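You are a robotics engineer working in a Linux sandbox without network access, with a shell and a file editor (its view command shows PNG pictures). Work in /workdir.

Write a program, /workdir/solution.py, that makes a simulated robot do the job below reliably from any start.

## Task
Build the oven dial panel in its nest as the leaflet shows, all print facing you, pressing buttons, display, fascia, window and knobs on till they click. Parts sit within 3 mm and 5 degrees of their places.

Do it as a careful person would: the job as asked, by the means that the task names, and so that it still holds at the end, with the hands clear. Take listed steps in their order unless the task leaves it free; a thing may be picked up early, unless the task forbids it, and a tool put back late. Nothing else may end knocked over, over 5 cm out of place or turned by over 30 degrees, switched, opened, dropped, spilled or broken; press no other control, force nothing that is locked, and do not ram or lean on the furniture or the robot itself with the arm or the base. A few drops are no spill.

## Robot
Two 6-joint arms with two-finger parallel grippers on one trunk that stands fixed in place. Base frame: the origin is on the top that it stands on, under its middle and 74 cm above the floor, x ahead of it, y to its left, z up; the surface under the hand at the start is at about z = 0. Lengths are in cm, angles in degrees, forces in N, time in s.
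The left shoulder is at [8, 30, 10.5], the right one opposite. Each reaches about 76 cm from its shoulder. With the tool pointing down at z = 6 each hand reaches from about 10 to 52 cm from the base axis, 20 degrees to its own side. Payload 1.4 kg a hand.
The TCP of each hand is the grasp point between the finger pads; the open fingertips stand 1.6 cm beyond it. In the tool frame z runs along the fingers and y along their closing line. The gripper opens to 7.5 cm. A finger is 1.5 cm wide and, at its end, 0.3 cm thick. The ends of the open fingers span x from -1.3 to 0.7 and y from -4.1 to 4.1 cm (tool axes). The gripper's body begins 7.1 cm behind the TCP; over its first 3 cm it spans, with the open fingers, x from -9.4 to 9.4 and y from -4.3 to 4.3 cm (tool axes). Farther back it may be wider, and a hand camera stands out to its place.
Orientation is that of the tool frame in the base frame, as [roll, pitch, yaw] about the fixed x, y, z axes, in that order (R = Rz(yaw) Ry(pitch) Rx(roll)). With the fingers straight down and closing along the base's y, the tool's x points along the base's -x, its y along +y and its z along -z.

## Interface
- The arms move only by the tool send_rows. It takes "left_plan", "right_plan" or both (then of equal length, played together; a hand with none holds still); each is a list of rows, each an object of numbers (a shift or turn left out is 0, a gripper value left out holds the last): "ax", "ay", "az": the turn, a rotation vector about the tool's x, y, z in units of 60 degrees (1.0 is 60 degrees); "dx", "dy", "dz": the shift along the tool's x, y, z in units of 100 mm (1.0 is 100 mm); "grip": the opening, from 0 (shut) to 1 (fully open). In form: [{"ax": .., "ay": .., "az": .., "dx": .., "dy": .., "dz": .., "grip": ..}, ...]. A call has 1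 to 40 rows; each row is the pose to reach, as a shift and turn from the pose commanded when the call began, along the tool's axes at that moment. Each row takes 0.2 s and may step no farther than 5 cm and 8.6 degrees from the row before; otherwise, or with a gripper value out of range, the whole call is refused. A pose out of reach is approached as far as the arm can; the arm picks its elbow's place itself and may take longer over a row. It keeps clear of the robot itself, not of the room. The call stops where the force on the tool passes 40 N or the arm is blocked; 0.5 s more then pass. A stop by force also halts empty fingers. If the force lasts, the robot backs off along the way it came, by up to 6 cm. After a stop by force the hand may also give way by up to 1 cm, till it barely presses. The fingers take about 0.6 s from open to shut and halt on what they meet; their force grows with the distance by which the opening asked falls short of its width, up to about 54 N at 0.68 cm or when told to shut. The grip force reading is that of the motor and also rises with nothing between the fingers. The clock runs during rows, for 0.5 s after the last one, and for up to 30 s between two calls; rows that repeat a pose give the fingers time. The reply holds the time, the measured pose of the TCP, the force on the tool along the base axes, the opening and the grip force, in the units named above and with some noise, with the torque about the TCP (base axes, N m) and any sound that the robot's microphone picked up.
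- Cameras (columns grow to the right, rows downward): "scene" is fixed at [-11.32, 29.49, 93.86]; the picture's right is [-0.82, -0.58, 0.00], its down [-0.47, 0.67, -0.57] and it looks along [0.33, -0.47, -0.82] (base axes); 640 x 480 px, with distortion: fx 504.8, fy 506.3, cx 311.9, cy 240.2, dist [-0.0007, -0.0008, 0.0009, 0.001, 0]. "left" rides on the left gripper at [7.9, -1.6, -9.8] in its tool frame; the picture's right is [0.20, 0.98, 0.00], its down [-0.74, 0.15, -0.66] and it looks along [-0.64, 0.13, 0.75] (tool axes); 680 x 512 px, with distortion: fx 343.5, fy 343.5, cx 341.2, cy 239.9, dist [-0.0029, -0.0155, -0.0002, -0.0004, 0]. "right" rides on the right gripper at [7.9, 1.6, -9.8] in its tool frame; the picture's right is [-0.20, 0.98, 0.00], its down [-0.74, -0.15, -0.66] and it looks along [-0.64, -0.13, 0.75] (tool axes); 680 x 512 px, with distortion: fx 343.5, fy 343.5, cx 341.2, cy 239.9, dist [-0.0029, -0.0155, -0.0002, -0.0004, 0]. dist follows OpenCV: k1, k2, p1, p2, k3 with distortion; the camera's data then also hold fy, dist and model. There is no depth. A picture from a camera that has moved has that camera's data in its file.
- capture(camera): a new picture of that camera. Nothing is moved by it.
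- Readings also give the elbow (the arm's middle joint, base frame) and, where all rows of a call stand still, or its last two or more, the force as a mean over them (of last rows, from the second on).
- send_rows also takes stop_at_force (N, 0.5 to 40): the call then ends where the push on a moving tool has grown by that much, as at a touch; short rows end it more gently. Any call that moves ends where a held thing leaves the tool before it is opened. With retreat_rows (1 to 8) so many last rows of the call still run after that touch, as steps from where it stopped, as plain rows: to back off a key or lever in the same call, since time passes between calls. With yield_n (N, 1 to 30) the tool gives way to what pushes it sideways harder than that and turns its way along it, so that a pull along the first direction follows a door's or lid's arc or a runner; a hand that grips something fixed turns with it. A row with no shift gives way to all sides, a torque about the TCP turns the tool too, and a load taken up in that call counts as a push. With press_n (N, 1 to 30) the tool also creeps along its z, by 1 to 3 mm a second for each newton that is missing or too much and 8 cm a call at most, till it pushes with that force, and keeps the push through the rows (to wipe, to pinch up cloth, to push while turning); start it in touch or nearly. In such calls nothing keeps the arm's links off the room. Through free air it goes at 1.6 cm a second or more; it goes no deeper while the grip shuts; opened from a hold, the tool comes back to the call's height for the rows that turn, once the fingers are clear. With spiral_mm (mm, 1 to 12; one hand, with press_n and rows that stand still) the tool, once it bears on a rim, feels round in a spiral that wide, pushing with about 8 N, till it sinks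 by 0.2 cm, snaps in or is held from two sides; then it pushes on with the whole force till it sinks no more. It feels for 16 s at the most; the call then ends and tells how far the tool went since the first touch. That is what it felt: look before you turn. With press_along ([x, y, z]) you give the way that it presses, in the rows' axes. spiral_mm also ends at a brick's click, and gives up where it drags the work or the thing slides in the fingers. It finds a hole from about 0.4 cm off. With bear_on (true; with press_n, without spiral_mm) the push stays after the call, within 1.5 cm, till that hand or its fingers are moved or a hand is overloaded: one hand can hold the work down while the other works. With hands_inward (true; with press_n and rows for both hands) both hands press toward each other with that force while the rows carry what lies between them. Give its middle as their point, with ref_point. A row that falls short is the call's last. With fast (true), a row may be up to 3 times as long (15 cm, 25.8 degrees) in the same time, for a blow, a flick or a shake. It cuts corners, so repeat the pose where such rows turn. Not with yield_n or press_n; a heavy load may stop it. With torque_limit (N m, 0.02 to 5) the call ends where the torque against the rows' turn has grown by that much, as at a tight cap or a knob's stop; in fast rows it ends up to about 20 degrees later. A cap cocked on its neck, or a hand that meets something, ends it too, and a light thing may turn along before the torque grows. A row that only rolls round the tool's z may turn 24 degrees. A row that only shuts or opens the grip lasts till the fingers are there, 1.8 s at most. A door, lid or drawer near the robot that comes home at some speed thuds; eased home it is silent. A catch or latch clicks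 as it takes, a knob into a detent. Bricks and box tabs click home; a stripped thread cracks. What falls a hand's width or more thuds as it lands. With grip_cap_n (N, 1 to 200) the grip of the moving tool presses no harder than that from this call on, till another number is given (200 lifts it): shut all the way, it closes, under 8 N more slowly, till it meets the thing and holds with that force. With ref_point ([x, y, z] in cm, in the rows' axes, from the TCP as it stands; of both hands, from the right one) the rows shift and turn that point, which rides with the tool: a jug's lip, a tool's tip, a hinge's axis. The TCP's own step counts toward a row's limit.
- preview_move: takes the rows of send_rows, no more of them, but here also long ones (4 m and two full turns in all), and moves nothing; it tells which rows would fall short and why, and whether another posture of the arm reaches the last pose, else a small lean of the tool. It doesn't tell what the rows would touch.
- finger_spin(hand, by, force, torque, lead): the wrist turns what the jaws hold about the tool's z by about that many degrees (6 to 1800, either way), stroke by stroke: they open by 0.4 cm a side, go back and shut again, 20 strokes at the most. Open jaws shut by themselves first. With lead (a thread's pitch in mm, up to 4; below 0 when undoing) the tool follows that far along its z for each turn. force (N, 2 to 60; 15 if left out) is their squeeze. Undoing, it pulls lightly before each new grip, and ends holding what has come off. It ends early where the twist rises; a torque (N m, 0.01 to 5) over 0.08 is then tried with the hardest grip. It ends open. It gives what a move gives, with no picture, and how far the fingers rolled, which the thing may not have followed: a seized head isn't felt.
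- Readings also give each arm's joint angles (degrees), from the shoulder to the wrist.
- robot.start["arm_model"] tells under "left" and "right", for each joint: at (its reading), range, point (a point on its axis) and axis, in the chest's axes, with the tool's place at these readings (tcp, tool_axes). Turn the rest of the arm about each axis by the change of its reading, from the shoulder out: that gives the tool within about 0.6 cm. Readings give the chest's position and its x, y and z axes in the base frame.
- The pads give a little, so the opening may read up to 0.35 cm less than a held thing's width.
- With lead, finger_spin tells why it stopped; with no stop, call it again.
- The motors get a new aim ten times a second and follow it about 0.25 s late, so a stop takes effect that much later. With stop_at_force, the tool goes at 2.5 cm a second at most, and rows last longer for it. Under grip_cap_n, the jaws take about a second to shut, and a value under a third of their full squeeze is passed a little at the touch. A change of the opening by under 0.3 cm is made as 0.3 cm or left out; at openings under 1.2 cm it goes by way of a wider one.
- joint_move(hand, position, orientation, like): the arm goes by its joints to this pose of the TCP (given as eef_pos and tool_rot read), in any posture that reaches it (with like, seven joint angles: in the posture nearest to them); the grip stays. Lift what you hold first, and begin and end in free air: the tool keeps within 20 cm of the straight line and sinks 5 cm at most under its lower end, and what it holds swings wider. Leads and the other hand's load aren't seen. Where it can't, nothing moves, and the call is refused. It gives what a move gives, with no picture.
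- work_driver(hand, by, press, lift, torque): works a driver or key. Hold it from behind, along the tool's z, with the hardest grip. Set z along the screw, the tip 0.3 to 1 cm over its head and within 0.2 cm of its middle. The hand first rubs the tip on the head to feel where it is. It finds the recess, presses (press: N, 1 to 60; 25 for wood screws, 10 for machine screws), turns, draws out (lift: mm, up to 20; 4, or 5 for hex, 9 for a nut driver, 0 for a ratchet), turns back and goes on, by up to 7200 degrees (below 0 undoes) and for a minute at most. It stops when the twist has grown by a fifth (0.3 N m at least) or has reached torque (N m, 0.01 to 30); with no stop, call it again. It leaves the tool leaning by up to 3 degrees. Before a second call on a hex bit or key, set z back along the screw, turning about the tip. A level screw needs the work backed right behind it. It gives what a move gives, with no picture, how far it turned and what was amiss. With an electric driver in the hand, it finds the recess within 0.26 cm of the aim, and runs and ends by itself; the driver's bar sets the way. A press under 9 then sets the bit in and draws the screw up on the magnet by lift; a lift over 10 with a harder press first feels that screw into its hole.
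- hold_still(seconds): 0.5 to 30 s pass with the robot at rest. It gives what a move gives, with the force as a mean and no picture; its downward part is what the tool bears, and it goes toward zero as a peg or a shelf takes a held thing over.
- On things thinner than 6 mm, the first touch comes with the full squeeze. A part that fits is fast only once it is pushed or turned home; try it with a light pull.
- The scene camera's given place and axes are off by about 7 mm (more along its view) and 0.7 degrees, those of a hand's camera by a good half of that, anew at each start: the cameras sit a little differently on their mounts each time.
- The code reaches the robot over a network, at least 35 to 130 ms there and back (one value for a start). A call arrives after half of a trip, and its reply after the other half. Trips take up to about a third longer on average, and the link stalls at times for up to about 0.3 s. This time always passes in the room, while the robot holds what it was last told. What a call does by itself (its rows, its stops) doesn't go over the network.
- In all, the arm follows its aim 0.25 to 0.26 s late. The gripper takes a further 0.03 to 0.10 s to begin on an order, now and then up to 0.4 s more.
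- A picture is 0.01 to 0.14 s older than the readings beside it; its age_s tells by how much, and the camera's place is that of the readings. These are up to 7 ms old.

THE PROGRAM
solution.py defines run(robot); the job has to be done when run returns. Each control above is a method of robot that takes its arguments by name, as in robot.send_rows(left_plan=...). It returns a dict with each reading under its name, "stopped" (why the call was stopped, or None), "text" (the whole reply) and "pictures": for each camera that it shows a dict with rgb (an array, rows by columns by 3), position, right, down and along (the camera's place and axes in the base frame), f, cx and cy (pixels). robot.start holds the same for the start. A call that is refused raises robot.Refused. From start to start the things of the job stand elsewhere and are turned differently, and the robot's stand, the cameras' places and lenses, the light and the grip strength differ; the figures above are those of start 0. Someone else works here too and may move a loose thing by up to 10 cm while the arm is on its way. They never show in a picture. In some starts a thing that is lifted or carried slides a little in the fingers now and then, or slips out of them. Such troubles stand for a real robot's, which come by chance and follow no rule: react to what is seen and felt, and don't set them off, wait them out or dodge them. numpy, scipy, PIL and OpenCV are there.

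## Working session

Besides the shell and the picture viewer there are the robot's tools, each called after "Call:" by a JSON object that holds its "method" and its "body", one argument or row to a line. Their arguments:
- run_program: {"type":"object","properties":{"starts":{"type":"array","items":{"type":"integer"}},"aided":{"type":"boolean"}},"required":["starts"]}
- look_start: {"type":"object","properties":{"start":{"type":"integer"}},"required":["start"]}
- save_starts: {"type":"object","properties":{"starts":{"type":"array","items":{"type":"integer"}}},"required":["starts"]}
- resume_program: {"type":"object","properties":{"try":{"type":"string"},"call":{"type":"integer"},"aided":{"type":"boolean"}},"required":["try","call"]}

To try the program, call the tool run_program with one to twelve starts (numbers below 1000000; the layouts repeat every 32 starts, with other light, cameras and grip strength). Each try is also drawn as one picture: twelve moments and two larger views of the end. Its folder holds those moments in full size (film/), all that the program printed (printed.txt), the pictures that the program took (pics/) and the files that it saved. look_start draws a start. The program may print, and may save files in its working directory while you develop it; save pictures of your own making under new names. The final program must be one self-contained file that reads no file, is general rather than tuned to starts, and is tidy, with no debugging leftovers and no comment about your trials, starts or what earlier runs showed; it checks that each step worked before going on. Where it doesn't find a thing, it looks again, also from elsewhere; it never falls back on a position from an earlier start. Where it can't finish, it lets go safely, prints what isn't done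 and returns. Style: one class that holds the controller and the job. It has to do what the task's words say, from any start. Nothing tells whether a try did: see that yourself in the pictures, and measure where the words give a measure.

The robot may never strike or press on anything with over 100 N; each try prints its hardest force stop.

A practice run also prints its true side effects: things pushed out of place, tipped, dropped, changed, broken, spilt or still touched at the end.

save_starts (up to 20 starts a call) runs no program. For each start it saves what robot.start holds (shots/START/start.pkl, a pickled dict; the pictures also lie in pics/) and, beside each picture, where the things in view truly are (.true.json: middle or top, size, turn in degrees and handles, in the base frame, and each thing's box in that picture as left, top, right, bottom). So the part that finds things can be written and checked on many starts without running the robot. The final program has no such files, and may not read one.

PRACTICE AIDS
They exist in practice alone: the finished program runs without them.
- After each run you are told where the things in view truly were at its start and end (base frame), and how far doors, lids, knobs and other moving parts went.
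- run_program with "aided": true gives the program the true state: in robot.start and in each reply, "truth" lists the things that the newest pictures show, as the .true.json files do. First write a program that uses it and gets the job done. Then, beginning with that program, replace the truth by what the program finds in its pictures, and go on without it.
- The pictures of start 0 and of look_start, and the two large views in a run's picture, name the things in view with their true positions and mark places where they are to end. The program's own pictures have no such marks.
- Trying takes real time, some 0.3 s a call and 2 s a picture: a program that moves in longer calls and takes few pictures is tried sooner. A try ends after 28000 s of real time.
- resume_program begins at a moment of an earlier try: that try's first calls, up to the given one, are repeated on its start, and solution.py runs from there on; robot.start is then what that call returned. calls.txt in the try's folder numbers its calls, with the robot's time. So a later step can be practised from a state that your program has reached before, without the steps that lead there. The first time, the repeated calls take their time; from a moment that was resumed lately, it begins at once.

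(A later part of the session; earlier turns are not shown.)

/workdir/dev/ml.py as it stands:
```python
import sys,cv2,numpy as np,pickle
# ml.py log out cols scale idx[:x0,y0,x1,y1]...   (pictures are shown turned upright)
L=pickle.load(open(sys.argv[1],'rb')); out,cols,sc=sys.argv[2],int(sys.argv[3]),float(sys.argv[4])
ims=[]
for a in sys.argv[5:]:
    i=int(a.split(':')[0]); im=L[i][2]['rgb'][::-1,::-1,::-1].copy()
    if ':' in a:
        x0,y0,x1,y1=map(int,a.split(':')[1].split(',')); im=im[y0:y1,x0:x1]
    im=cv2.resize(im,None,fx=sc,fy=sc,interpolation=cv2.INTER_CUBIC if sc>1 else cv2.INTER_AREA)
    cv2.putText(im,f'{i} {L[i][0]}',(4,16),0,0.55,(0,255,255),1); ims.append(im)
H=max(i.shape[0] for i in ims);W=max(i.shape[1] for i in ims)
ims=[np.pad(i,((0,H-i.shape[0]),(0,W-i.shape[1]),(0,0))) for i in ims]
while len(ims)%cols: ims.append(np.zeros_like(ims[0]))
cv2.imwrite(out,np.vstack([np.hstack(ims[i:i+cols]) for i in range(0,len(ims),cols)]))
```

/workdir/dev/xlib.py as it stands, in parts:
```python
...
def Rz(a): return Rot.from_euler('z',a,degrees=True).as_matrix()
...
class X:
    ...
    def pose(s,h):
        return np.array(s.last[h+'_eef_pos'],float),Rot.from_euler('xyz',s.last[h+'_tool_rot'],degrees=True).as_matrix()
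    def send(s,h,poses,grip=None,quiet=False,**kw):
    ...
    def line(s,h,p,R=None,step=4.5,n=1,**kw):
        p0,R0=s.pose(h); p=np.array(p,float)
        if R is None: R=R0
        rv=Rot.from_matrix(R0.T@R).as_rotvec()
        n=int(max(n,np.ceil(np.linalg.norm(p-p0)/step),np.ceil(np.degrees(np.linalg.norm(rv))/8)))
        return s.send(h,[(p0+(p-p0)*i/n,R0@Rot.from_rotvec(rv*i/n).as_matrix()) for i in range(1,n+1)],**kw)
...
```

View /workdir/view/a.png

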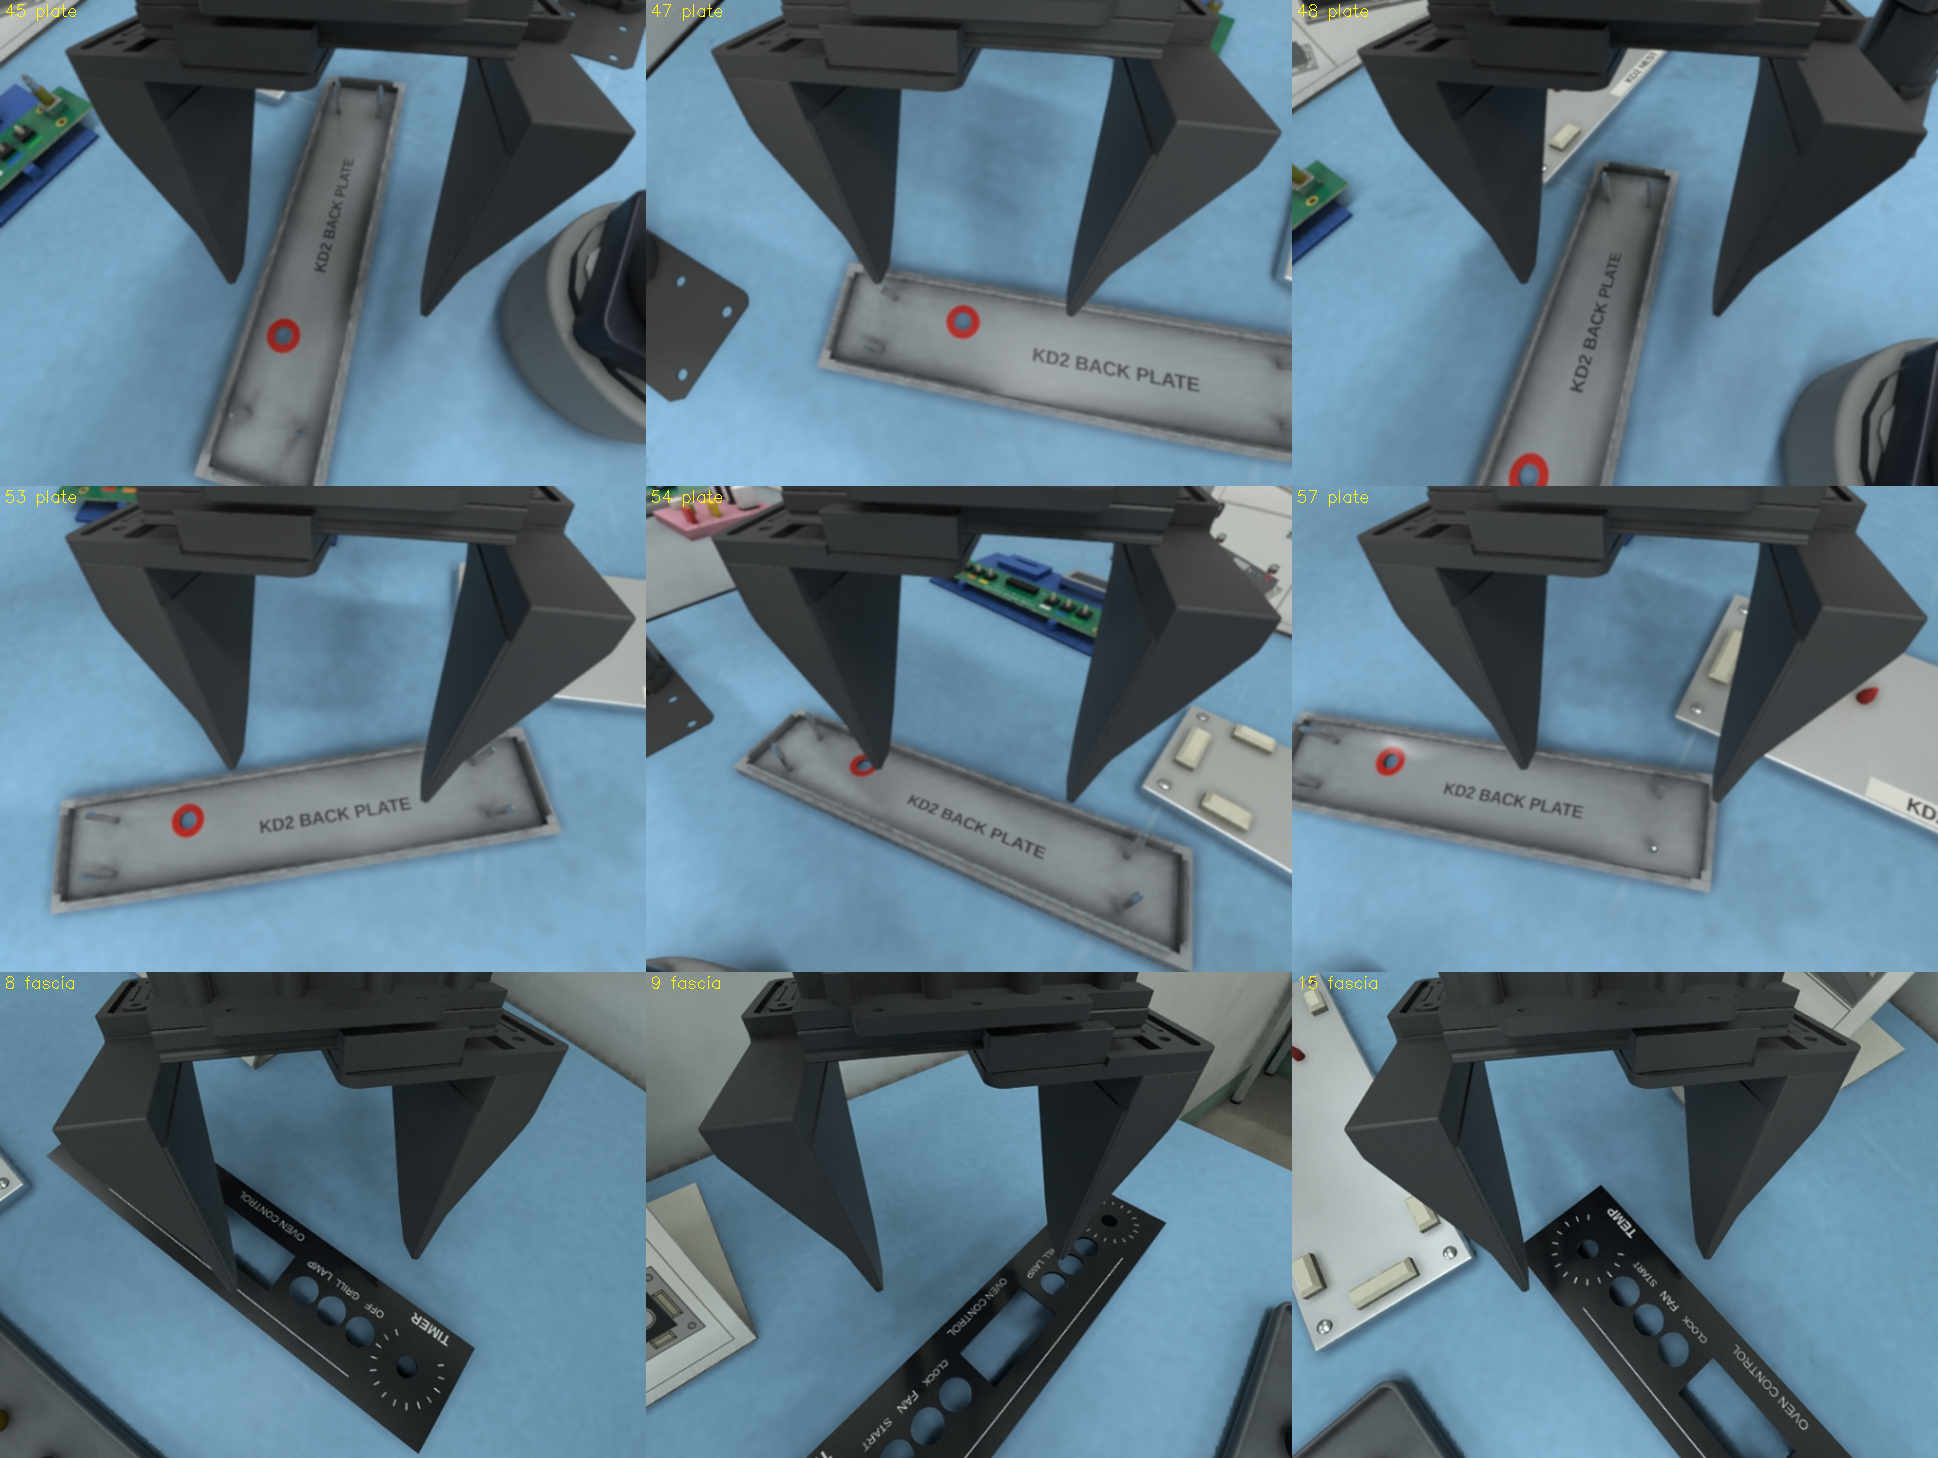

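View /workdir/view/b.png

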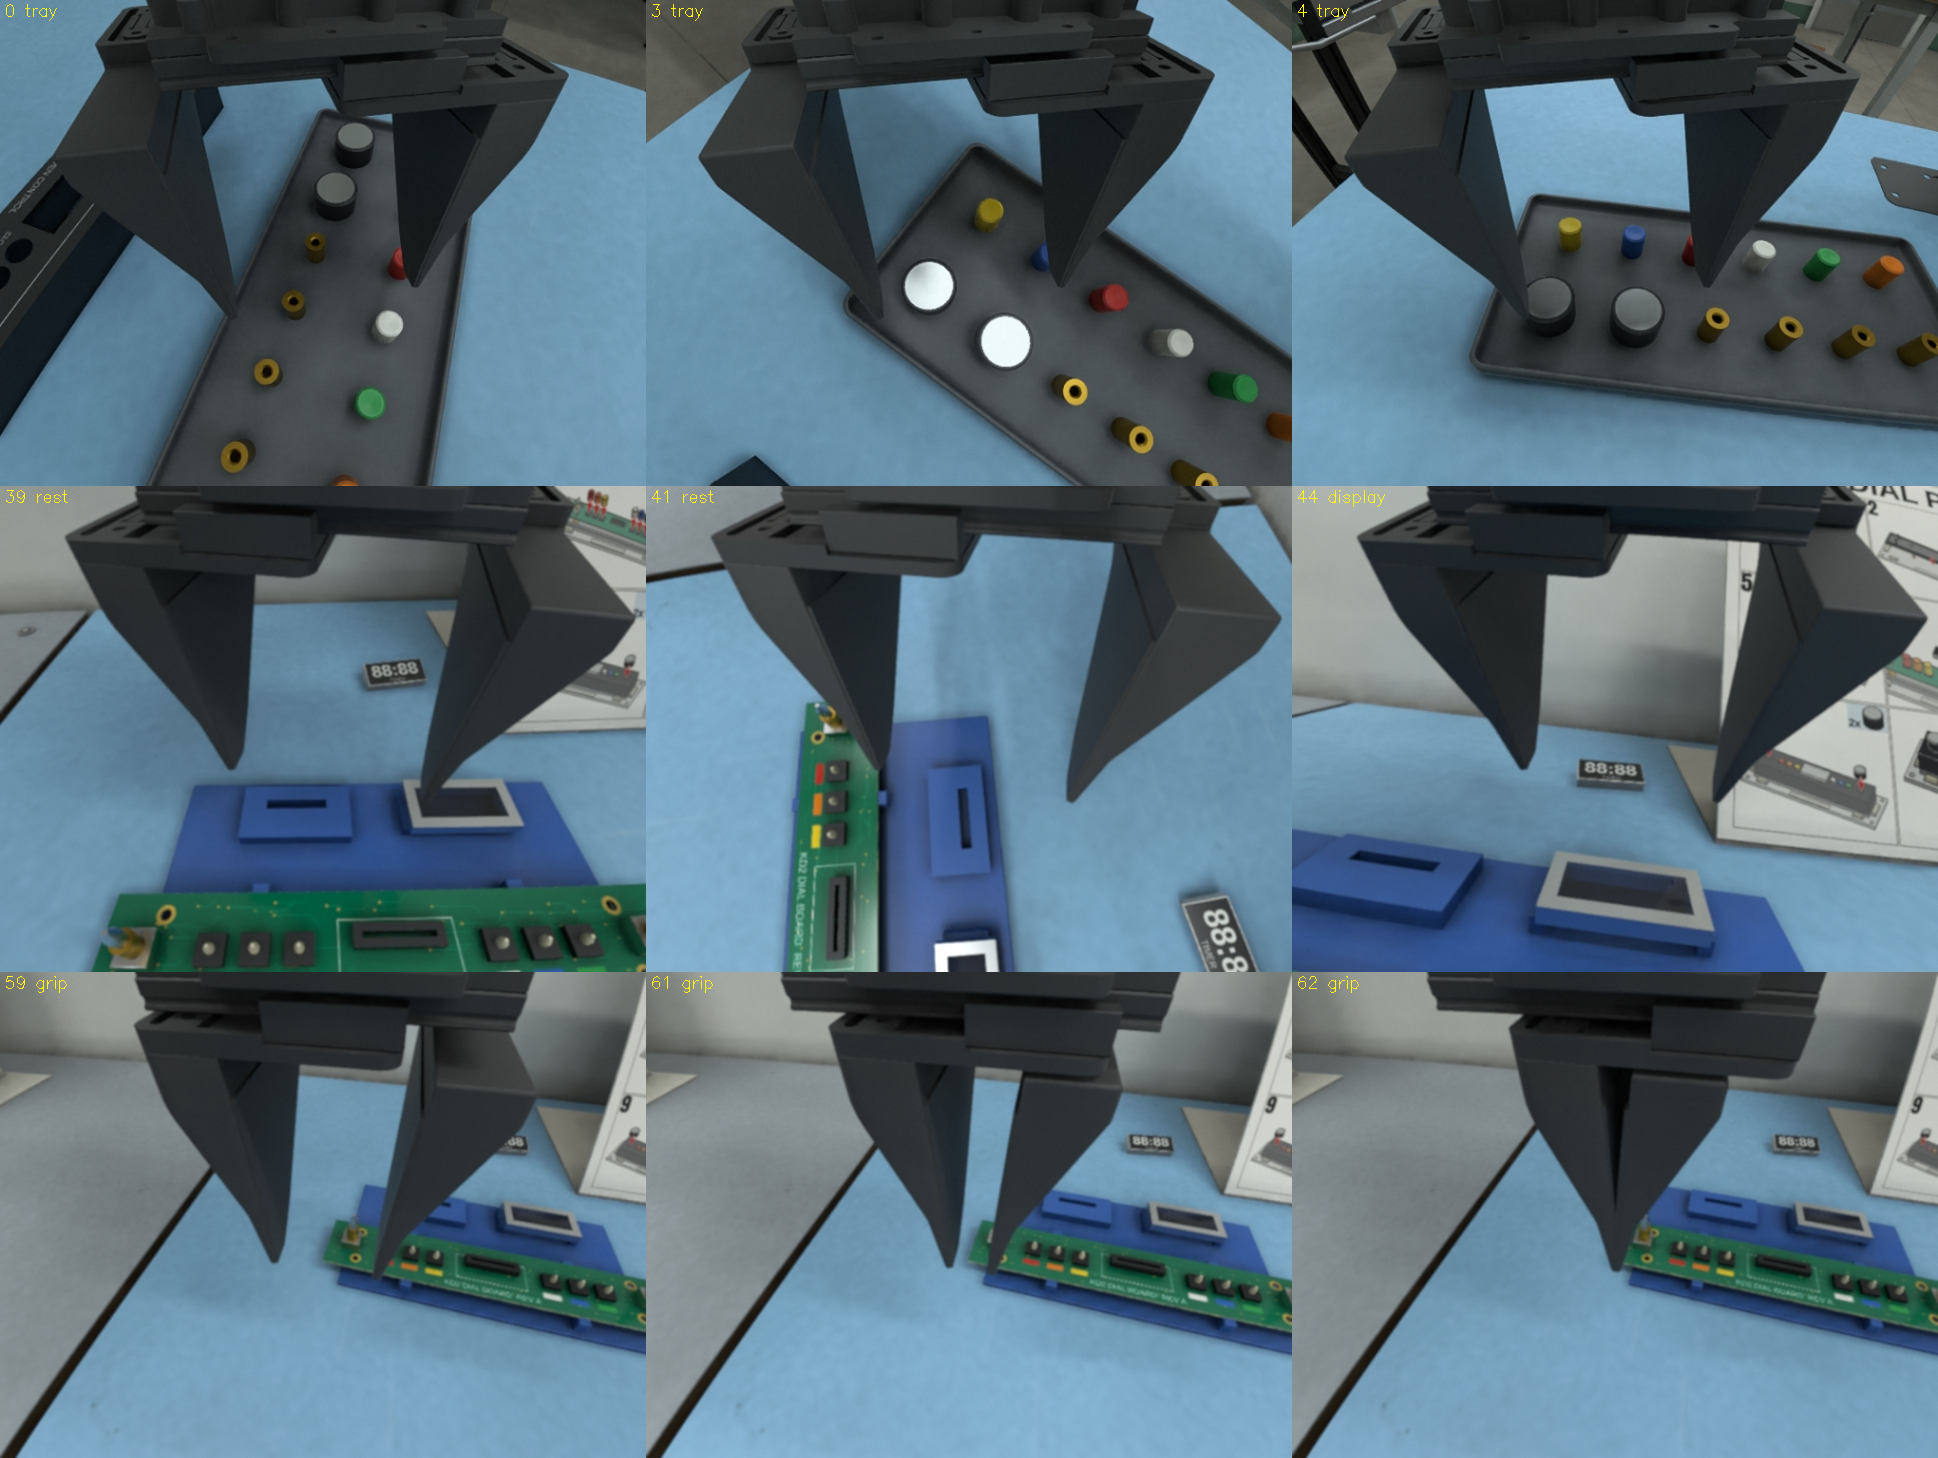

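```bash
cd /workdir
cat > dev/ortho0.py <<'E'
import sys,pickle,numpy as np,cv2
from xlib import *
L=pickle.load(open('/workdir/runs/005_start0/log.pkl','rb'))
def K(p): return np.array([[p['f'],0,p['cx']],[0,p['fy'],p['cy']],[0,0,1]])
def pnp(i,uv,P):
    p=L[i][2]; uv=np.array([679,511.])-np.array(uv,float)
    ok,r,t=cv2.solvePnP(np.array(P,float),uv,K(p),p['dist'],flags=cv2.SOLVEPNP_IPPE); return r,t
def ortho(i,r,t,z,W,H,s=50):
    p=L[i][2]; x,y=np.meshgrid(np.arange(-W,W,1/s),np.arange(H,-H,-1/s))
    uv=cv2.projectPoints(np.stack([x,y,x*0+z],-1).reshape(-1,3),r,t,K(p),p['dist'])[0].reshape(*x.shape,2).astype('f4')
    im=cv2.remap(p['rgb'],uv,None,cv2.INTER_CUBIC)[:,:,::-1].copy()
    for k in range(-int(W),int(W)+1):
        u=int((k+W)*s); cv2.line(im,(u,0),(u,10),(0,255,255)); cv2.putText(im,str(k),(u-6,22),0,.4,(0,255,255))
        for j in range(-int(H),int(H)+1): cv2.circle(im,(u,int((H-j)*s)),1,(255,0,255),-1)
    return im
def off(uv,c,r): return (np.array(uv,float)-[646*c,486*r])/.95
ims=[]
r,t=pnp(32,off([(38,1441),(524,1361),(491,1291),(66,1348)],0,2),[(-12.4,-2.3,0),(12.4,-2.3,0),(12.4,2.3,0),(-12.4,2.3,0)])
ims.append(ortho(32,r,t,0,16,4))
r,t=pnp(53,off([(50,914),(560,832),(522,727),(63,801)],0,1),[(-13,-2.9,0),(13,-2.9,0),(13,2.9,0),(-13,2.9,0)])
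ims.append(ortho(53,r,t,0,16,4))
cv2.imwrite('/workdir/view/a.png',np.vstack(ims))
E
cd dev; python3 ortho0.py; cd ..; python3 dev/ml.py runs/005_start0/log.pkl view/b.png 3 3.5 34:370,60,550,190 34:500,150,680,280 32:420,300,600,430 32:240,330,420,460 44:240,265,420,395 44:250,370,450,500 4:200,270,380,400 4:360,230,540,360 24:0,250,180,380
```

```text
(no output)
```

View /workdir/view/a.png

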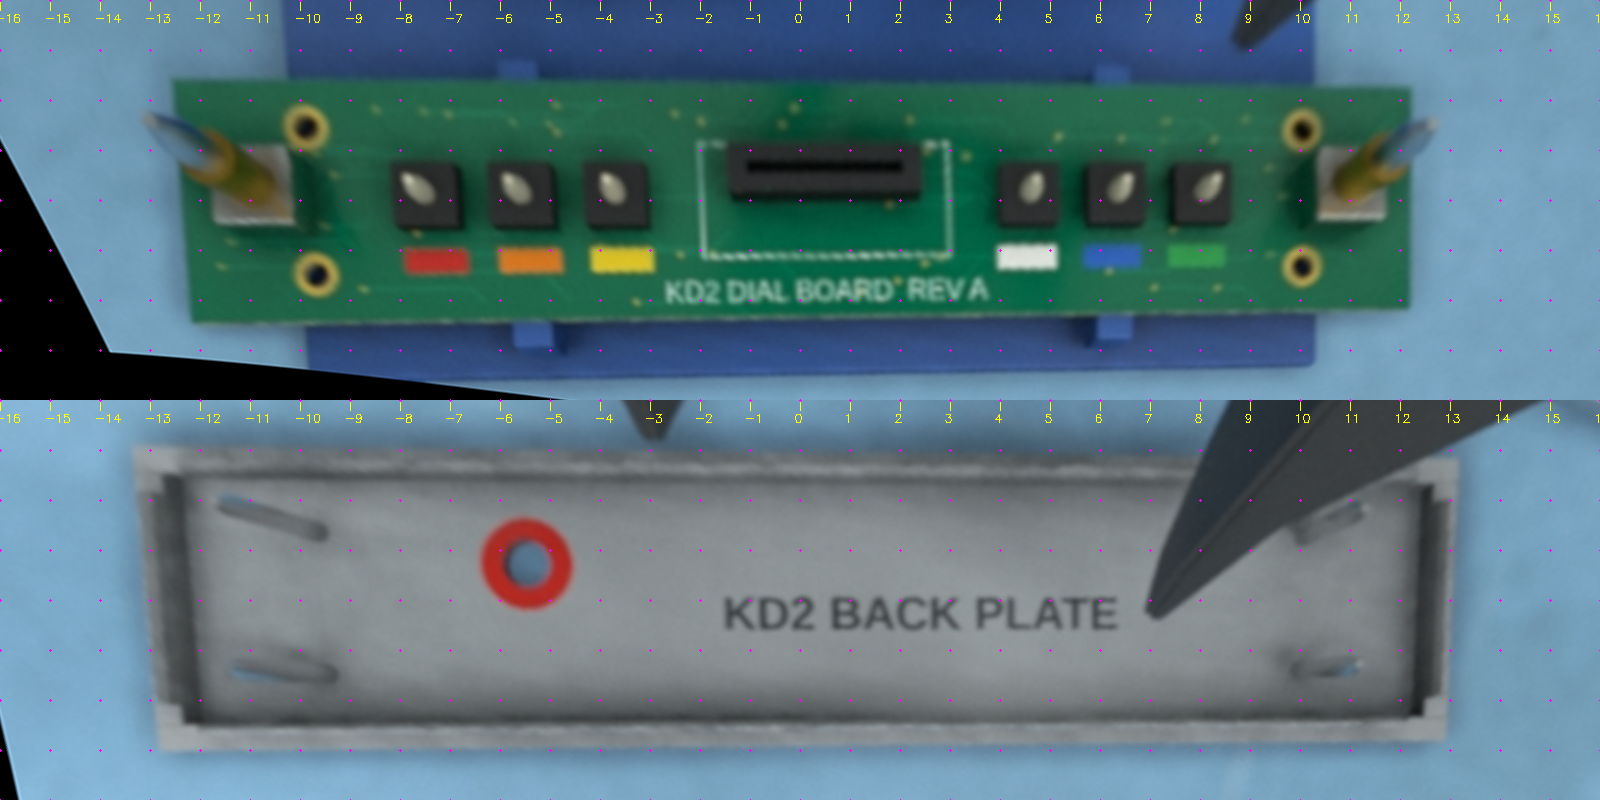

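View /workdir/view/b.png

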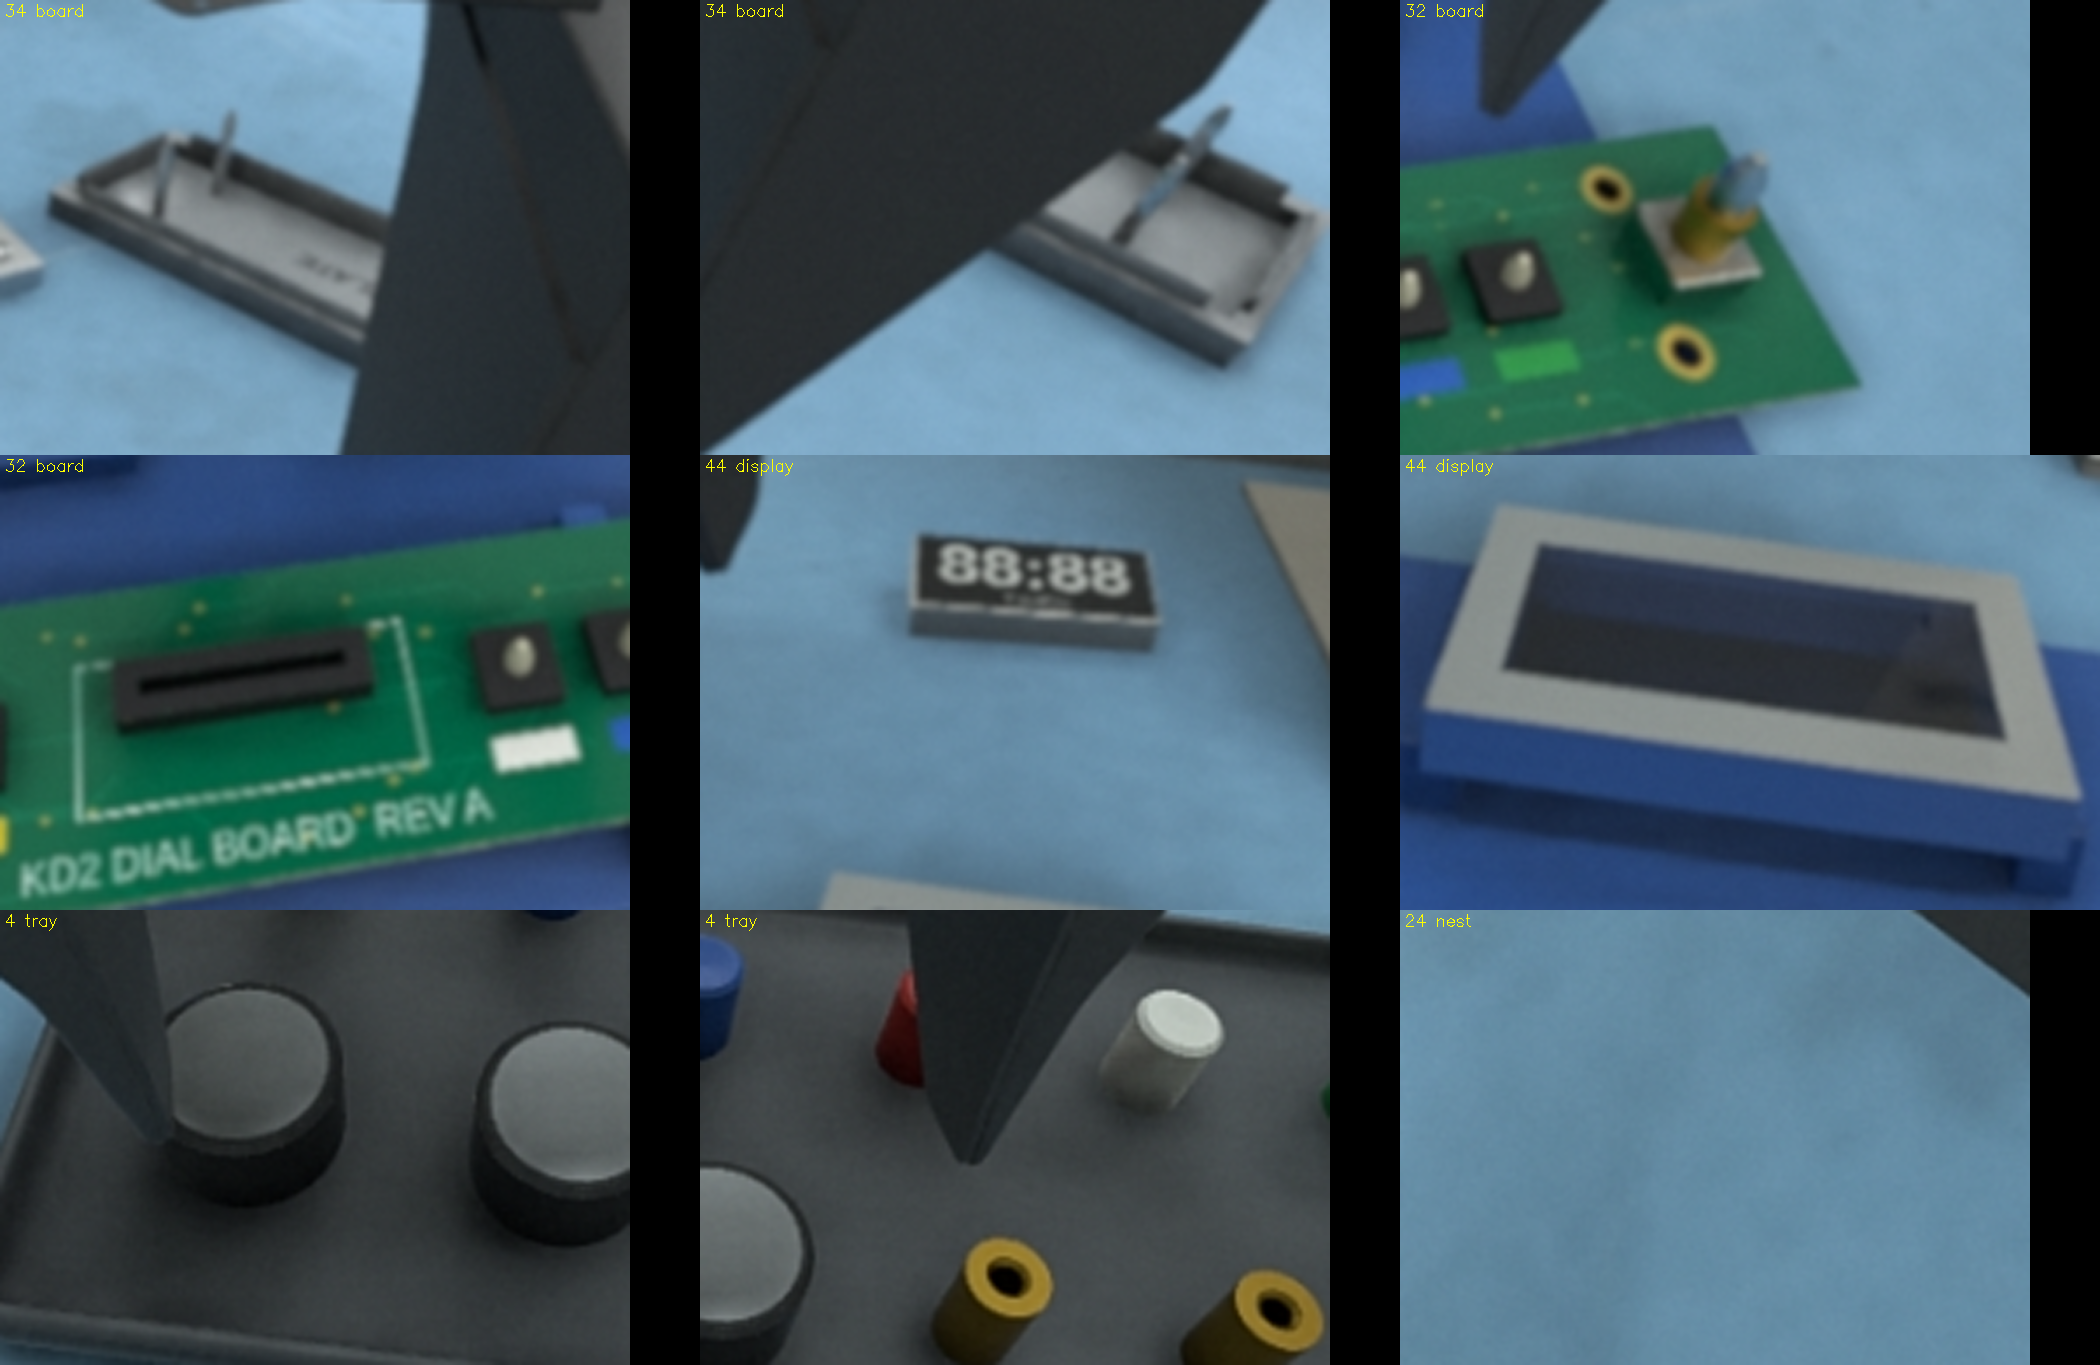

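```bash
cd /workdir; cat > dev/t.py <<'E'
import pickle,numpy as np,cv2
L=pickle.load(open('/workdir/runs/005_start0/log.pkl','rb'))
def br(i):
    im=L[i][2]['rgb'][::-1,::-1,::-1].astype(float); im=np.clip((im-20)*3.2,0,255).astype('u1')
    im=cv2.resize(im[:350],None,fx=1.5,fy=1.5,interpolation=cv2.INTER_CUBIC)
    return im
cv2.imwrite('/workdir/view/a.png',np.vstack([np.hstack([br(47),br(59)]),np.hstack([br(62),br(27)])]))
for s in range(32):
    st=pickle.load(open(f'/workdir/shots/{s}/start.pkl','rb')); o=[]
    for h in ['left','right']:
        p=st['pictures'][h]; g=p['rgb'].astype('f4').mean(2)
        def gm(x): return np.hypot(cv2.Sobel(x,-1,1,0),cv2.Sobel(x,-1,0,1))
        a=gm(cv2.GaussianBlur(g,(0,0),2)); m=a>np.percentile(a,99)
        o.append((round(float(gm(g)[m].mean()/a[m].mean()),2),p['f'],round(float(p['dist'][1]),3)))
    print(s,o,end='; ')
E
python3 dev/t.py
```

```text
0 [(1.6, 343.5, -0.015), (1.98, 343.5, -0.015)]; 1 [(1.78, 343.5, -0.015), (1.9, 343.5, -0.015)]; 2 [(1.95, 343.5, -0.015), (2.17, 343.5, -0.015)]; 3 [(1.92, 343.5, -0.015), (2.07, 343.5, -0.015)]; 4 [(1.81, 343.5, -0.015), (1.99, 343.5, -0.015)]; 5 [(1.98, 343.5, -0.015), (1.89, 343.5, -0.015)]; 6 [(1.98, 343.5, -0.015), (1.76, 343.5, -0.015)]; 7 [(1.61, 343.5, -0.015), (1.99, 343.5, -0.015)]; 8 [(1.93, 343.5, -0.015), (1.9, 343.5, -0.015)]; 9 [(1.92, 343.5, -0.015), (1.98, 343.5, -0.015)]; 10 [(1.61, 343.5, -0.015), (1.76, 343.5, -0.015)]; 11 [(1.75, 343.5, -0.015), (1.95, 343.5, -0.015)]; 12 [(1.96, 343.5, -0.015), (1.74, 343.5, -0.015)]; 13 [(1.82, 343.5, -0.015), (1.94, 343.5, -0.015)]; 14 [(1.9, 343.5, -0.015), (1.94, 343.5, -0.015)]; 15 [(2.04, 343.5, -0.015), (1.97, 343.5, -0.015)]; 16 [(1.96, 343.5, -0.015), (1.76, 343.5, -0.015)]; 17 [(1.88, 343.5, -0.015), (1.95, 343.5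, -0.015)]; 18 [(1.76, 343.5, -0.015), (1.92, 343.5, -0.015)]; 19 [(1.92, 343.5, -0.015), (1.91, 343.5, -0.015)]; 20 [(2.06, 343.5, -0.015), (1.74, 343.5, -0.015)]; 21 [(1.92, 343.5, -0.015), (1.83, 343.5, -0.015)]; 22 [(1.89, 343.5, -0.015), (2.05, 343.5, -0.015)]; 23 [(1.84, 343.5, -0.015), (2.17, 343.5, -0.015)]; 24 [(1.91, 343.5, -0.015), (1.82, 343.5, -0.015)]; 25 [(1.76, 343.5, -0.015), (1.84, 343.5, -0.015)]; 26 [(1.87, 343.5, -0.015), (2.05, 343.5, -0.015)]; 27 [(1.8, 343.5, -0.015), (1.7, 343.5, -0.015)]; 28 [(1.77, 343.5, -0.015), (1.91, 343.5, -0.015)]; 29 [(1.96, 343.5, -0.015), (1.9, 343.5, -0.015)]; 30 [(1.8, 343.5, -0.015), (1.99, 343.5, -0.015)]; 31 [(1.81, 343.5, -0.015), (1.85, 343.5, -0.015)]; 
```

View /workdir/view/a.png

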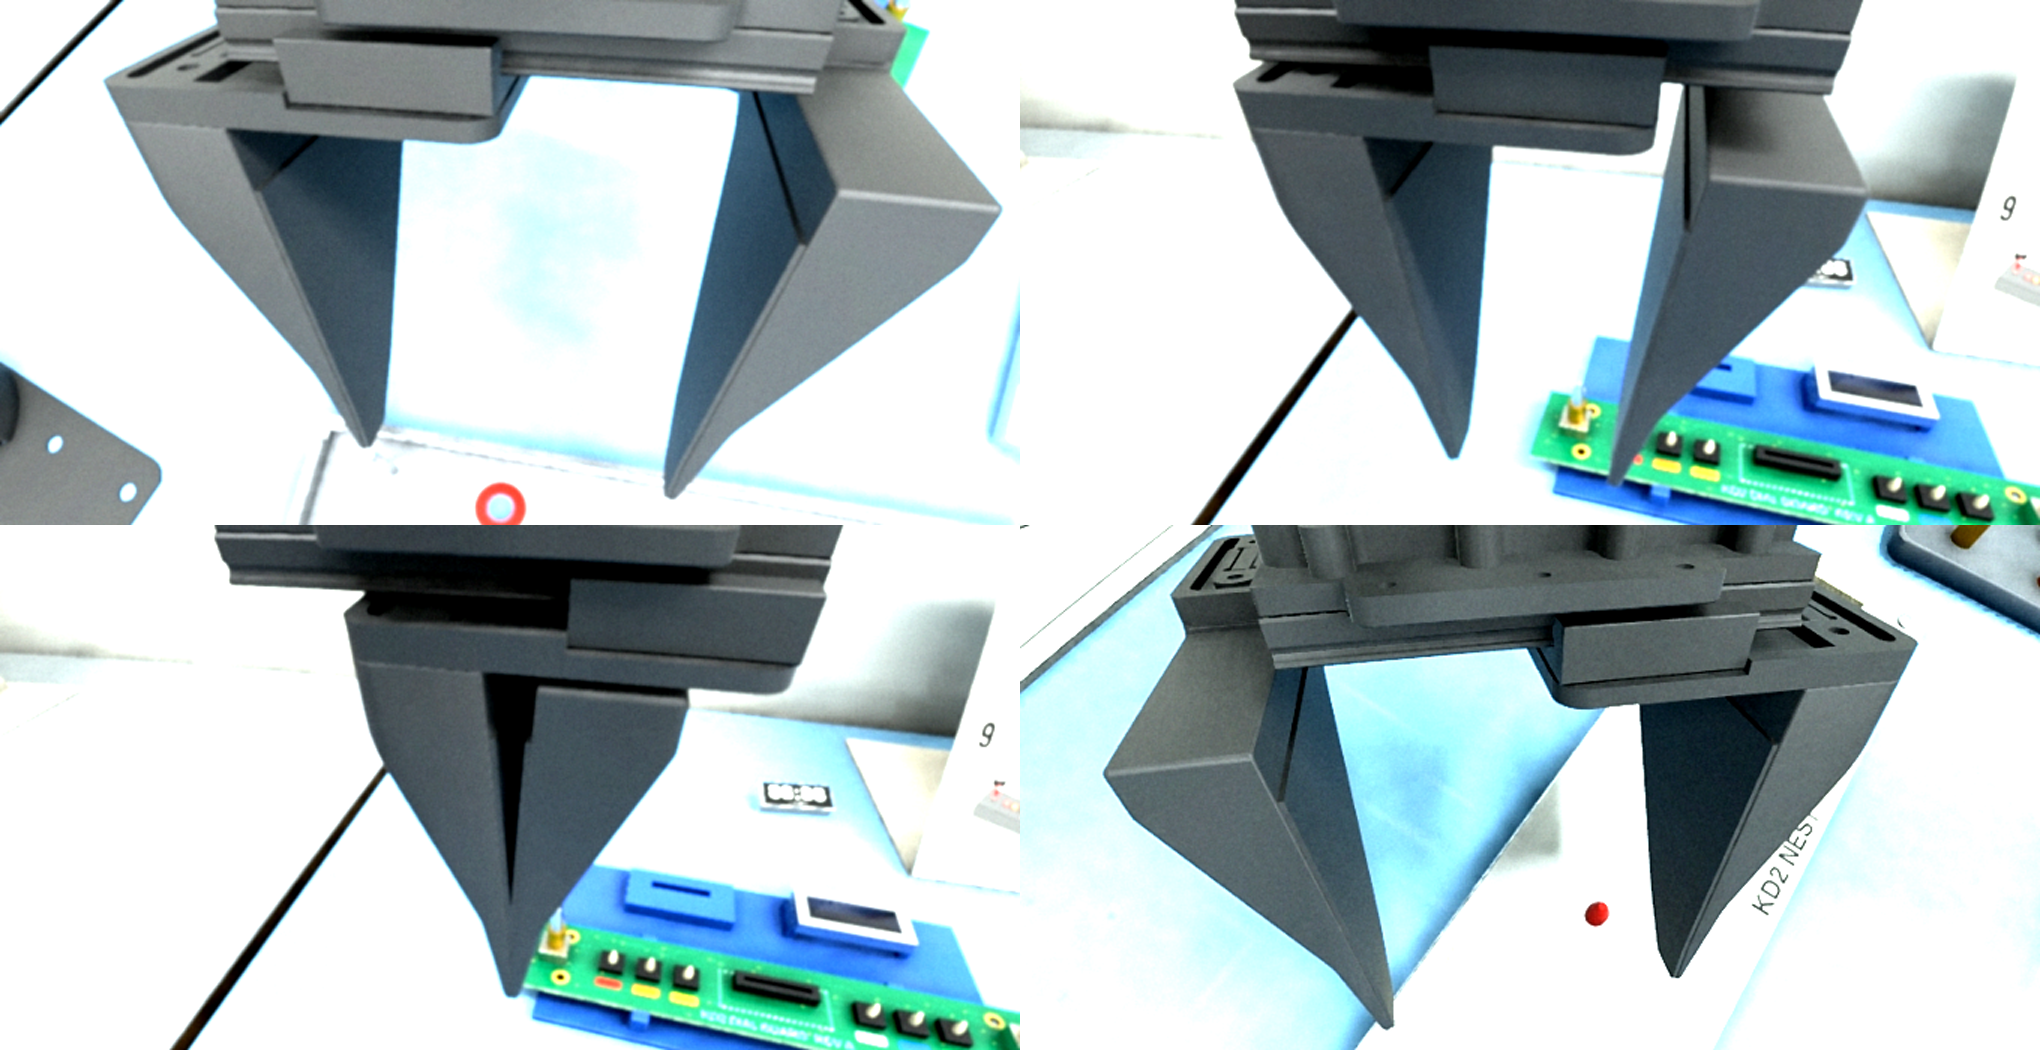

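```bash
cd /workdir; cat > dev/t.py <<'E'
import pickle,numpy as np,cv2
from xlib import *
L=pickle.load(open('/workdir/runs/005_start0/log.pkl','rb'))
def cam(p):
    T=np.eye(4); T[:3,:3]=np.array([p['right'],p['down'],p['along']]).T; T[:3,3]=p['position']; return T
def tool(r,h):
    T=np.eye(4); T[:3,:3]=Rot.from_euler('xyz',r[h+'_tool_rot'],degrees=True).as_matrix(); T[:3,3]=r[h+'_eef_pos']; return T
for h in ['left','right']:
    M=[np.linalg.inv(tool(l[3],h))@cam(l[2]) for l in L if l[1]==h]
    print(h,np.mean(M,0).round(4)[:3],np.std(M,0).round(3)[:3,3])
    M=[]
    for s in range(32):
        st=pickle.load(open(f'/workdir/shots/{s}/start.pkl','rb')); M.append(np.linalg.inv(tool(st,h))@cam(st['pictures'][h]))
    print(h,np.mean(M,0).round(4)[:3],np.std(M,0).round(3)[:3])
    if h=='left': C=np.mean(M,0)
p=L[47][2]; K=np.array([[p['f'],0,p['cx']],[0,p['fy'],p['cy']],[0,0,1]])
def tri(pts,sg):
    A=np.zeros((3,3));b=np.zeros(3)
    for uv,w in zip(pts,[7.5,3.8,0]):
        uv=np.array([679,511.])-((np.array(uv)+.5)/1.5-.5)
        d=C[:3,:3]@np.append(cv2.undistortPoints(uv[None,None],K,p['dist'])[0,0],1); d/=np.linalg.norm(d)
        o=C[:3,3]-[0,sg*w/2,0]; M=np.eye(3)-np.outer(d,d); A+=M;b+=M@o
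    return np.linalg.solve(A,b).round(2)
for v in [[(104,80),(214,85),(344,90)],[(127,122),(228,130),(356,140)],[(170,210),(272,228),(376,238)],[(320,380),(393,385),(481,389)],[(362,446),(430,457),(507,470)],[(371,446),(437,458),(513,471)],[(385,415),(449,425)],[(496,140),(630,150),(790,168)],[(258,190),(372,197),(496,205)]]: print('A',tri(v,1))
for v in [[(1001,209),(850,192),(688,172)],[(966,264),(824,246),(677,228)],[(728,437),(646,418),(548,400)],[(677,498),(600,486),(518,471)],[(668,495),(592,484)],[(665,470),(591,462)],[(737,105),(640,97)],[(838,192),(690,178),(539,162)],[(803,245),(668,232),(528,216)]]: print('B',tri(v,-1))
def ortho(i,c,yaw,W,H,s=25):
    p=L[i][2]; x,y=np.meshgrid(np.arange(-W,W,1/s),np.arange(H,-H,-1/s))
    P=np.stack([x,y,x*0],-1).reshape(-1,3)@Rz(yaw).T+c; T=np.linalg.inv(cam(p))
    uv=cv2.projectPoints(P,cv2.Rodrigues(T[:3,:3])[0],T[:3,3],K,p['dist'])[0].reshape(*x.shape,2).astype('f4')
    im=cv2.remap(p['rgb'],uv,None,cv2.INTER_CUBIC)[:,:,::-1].copy()
    for k in range(-int(W),int(W)+1,2):
        u=int((k+W)*s); cv2.putText(im,str(k),(u-6,12),0,.4,(0,255,255))
        for j in range(-int(H)//2*2,int(H)+1,2): cv2.circle(im,(u,int((H-j)*s)),1,(255,0,255),-1)
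    return im
cv2.imwrite('/workdir/view/a.png',np.vstack([np.hstack([ortho(20,[28,-18,.5],-90,20,8),ortho(29,[41.5,13.9,.4],-93,20,8)]),np.hstack([ortho(4,[22.8,-53.5,.4],-82,20,8),ortho(10,[40.1,-50,3.3],-84,20,8)])]))
E
cd dev; python3 t.py
```

```text
left [[ 2.0310e-01 -7.3870e-01 -6.4260e-01  7.8808e+00]
 [ 9.7910e-01  1.5340e-01  1.3320e-01 -1.6651e+00]
 [ 2.0000e-04 -6.5630e-01  7.5450e-01 -9.8632e+00]] [0.043 0.041 0.021]
left [[ 2.0280e-01 -7.3860e-01 -6.4290e-01  7.8683e+00]
 [ 9.7920e-01  1.5310e-01  1.3310e-01 -1.6220e+00]
 [ 1.0000e-04 -6.5660e-01  7.5430e-01 -9.8666e+00]] [[0.001 0.001 0.001 0.084]
 [0.    0.001 0.001 0.059]
 [0.001 0.001 0.001 0.054]]
right [[-2.0260e-01 -7.3880e-01 -6.4270e-01  7.8372e+00]
 [ 9.7930e-01 -1.5250e-01 -1.3330e-01  1.6479e+00]
 [ 5.0000e-04 -6.5640e-01  7.5440e-01 -9.7598e+00]] [0.047 0.05  0.032]
right [[-2.0290e-01 -7.3870e-01 -6.4280e-01  7.8564e+00]
 [ 9.7920e-01 -1.5310e-01 -1.3310e-01  1.6242e+00]
 [-1.0000e-04 -6.5640e-01  7.5440e-01 -9.7633e+00]] [[0.001 0.001 0.001 0.05 ]
 [0.    0.001 0.001 0.053]
 [0.001 0.001 0.001 0.012]]
A [ 0.88  2.03 -7.49]
A [ 0.9   2.01 -6.89]
A [ 0.95  1.94 -5.42]
A [ 0.65  0.49 -1.57]
A [ 0.95 -0.17  0.61]
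A [ 0.78 -0.29  0.84]
A [-0.52 -0.16  1.11]
A [ 0.85 -3.74 -7.03]
A [ 1.06 -0.05 -6.15]
B [ 0.97 -2.58 -6.85]
B [ 0.96 -2.62 -6.09]
B [ 0.61 -1.04 -1.65]
B [ 0.97 -0.49  0.52]
B [ 0.58 -0.38  1.06]
B [-0.05 -0.29  0.98]
B [-3.67 -0.01 -6.25]
B [ 1.01 -0.65 -6.84]
B [ 1.04 -0.54 -6.09]
```

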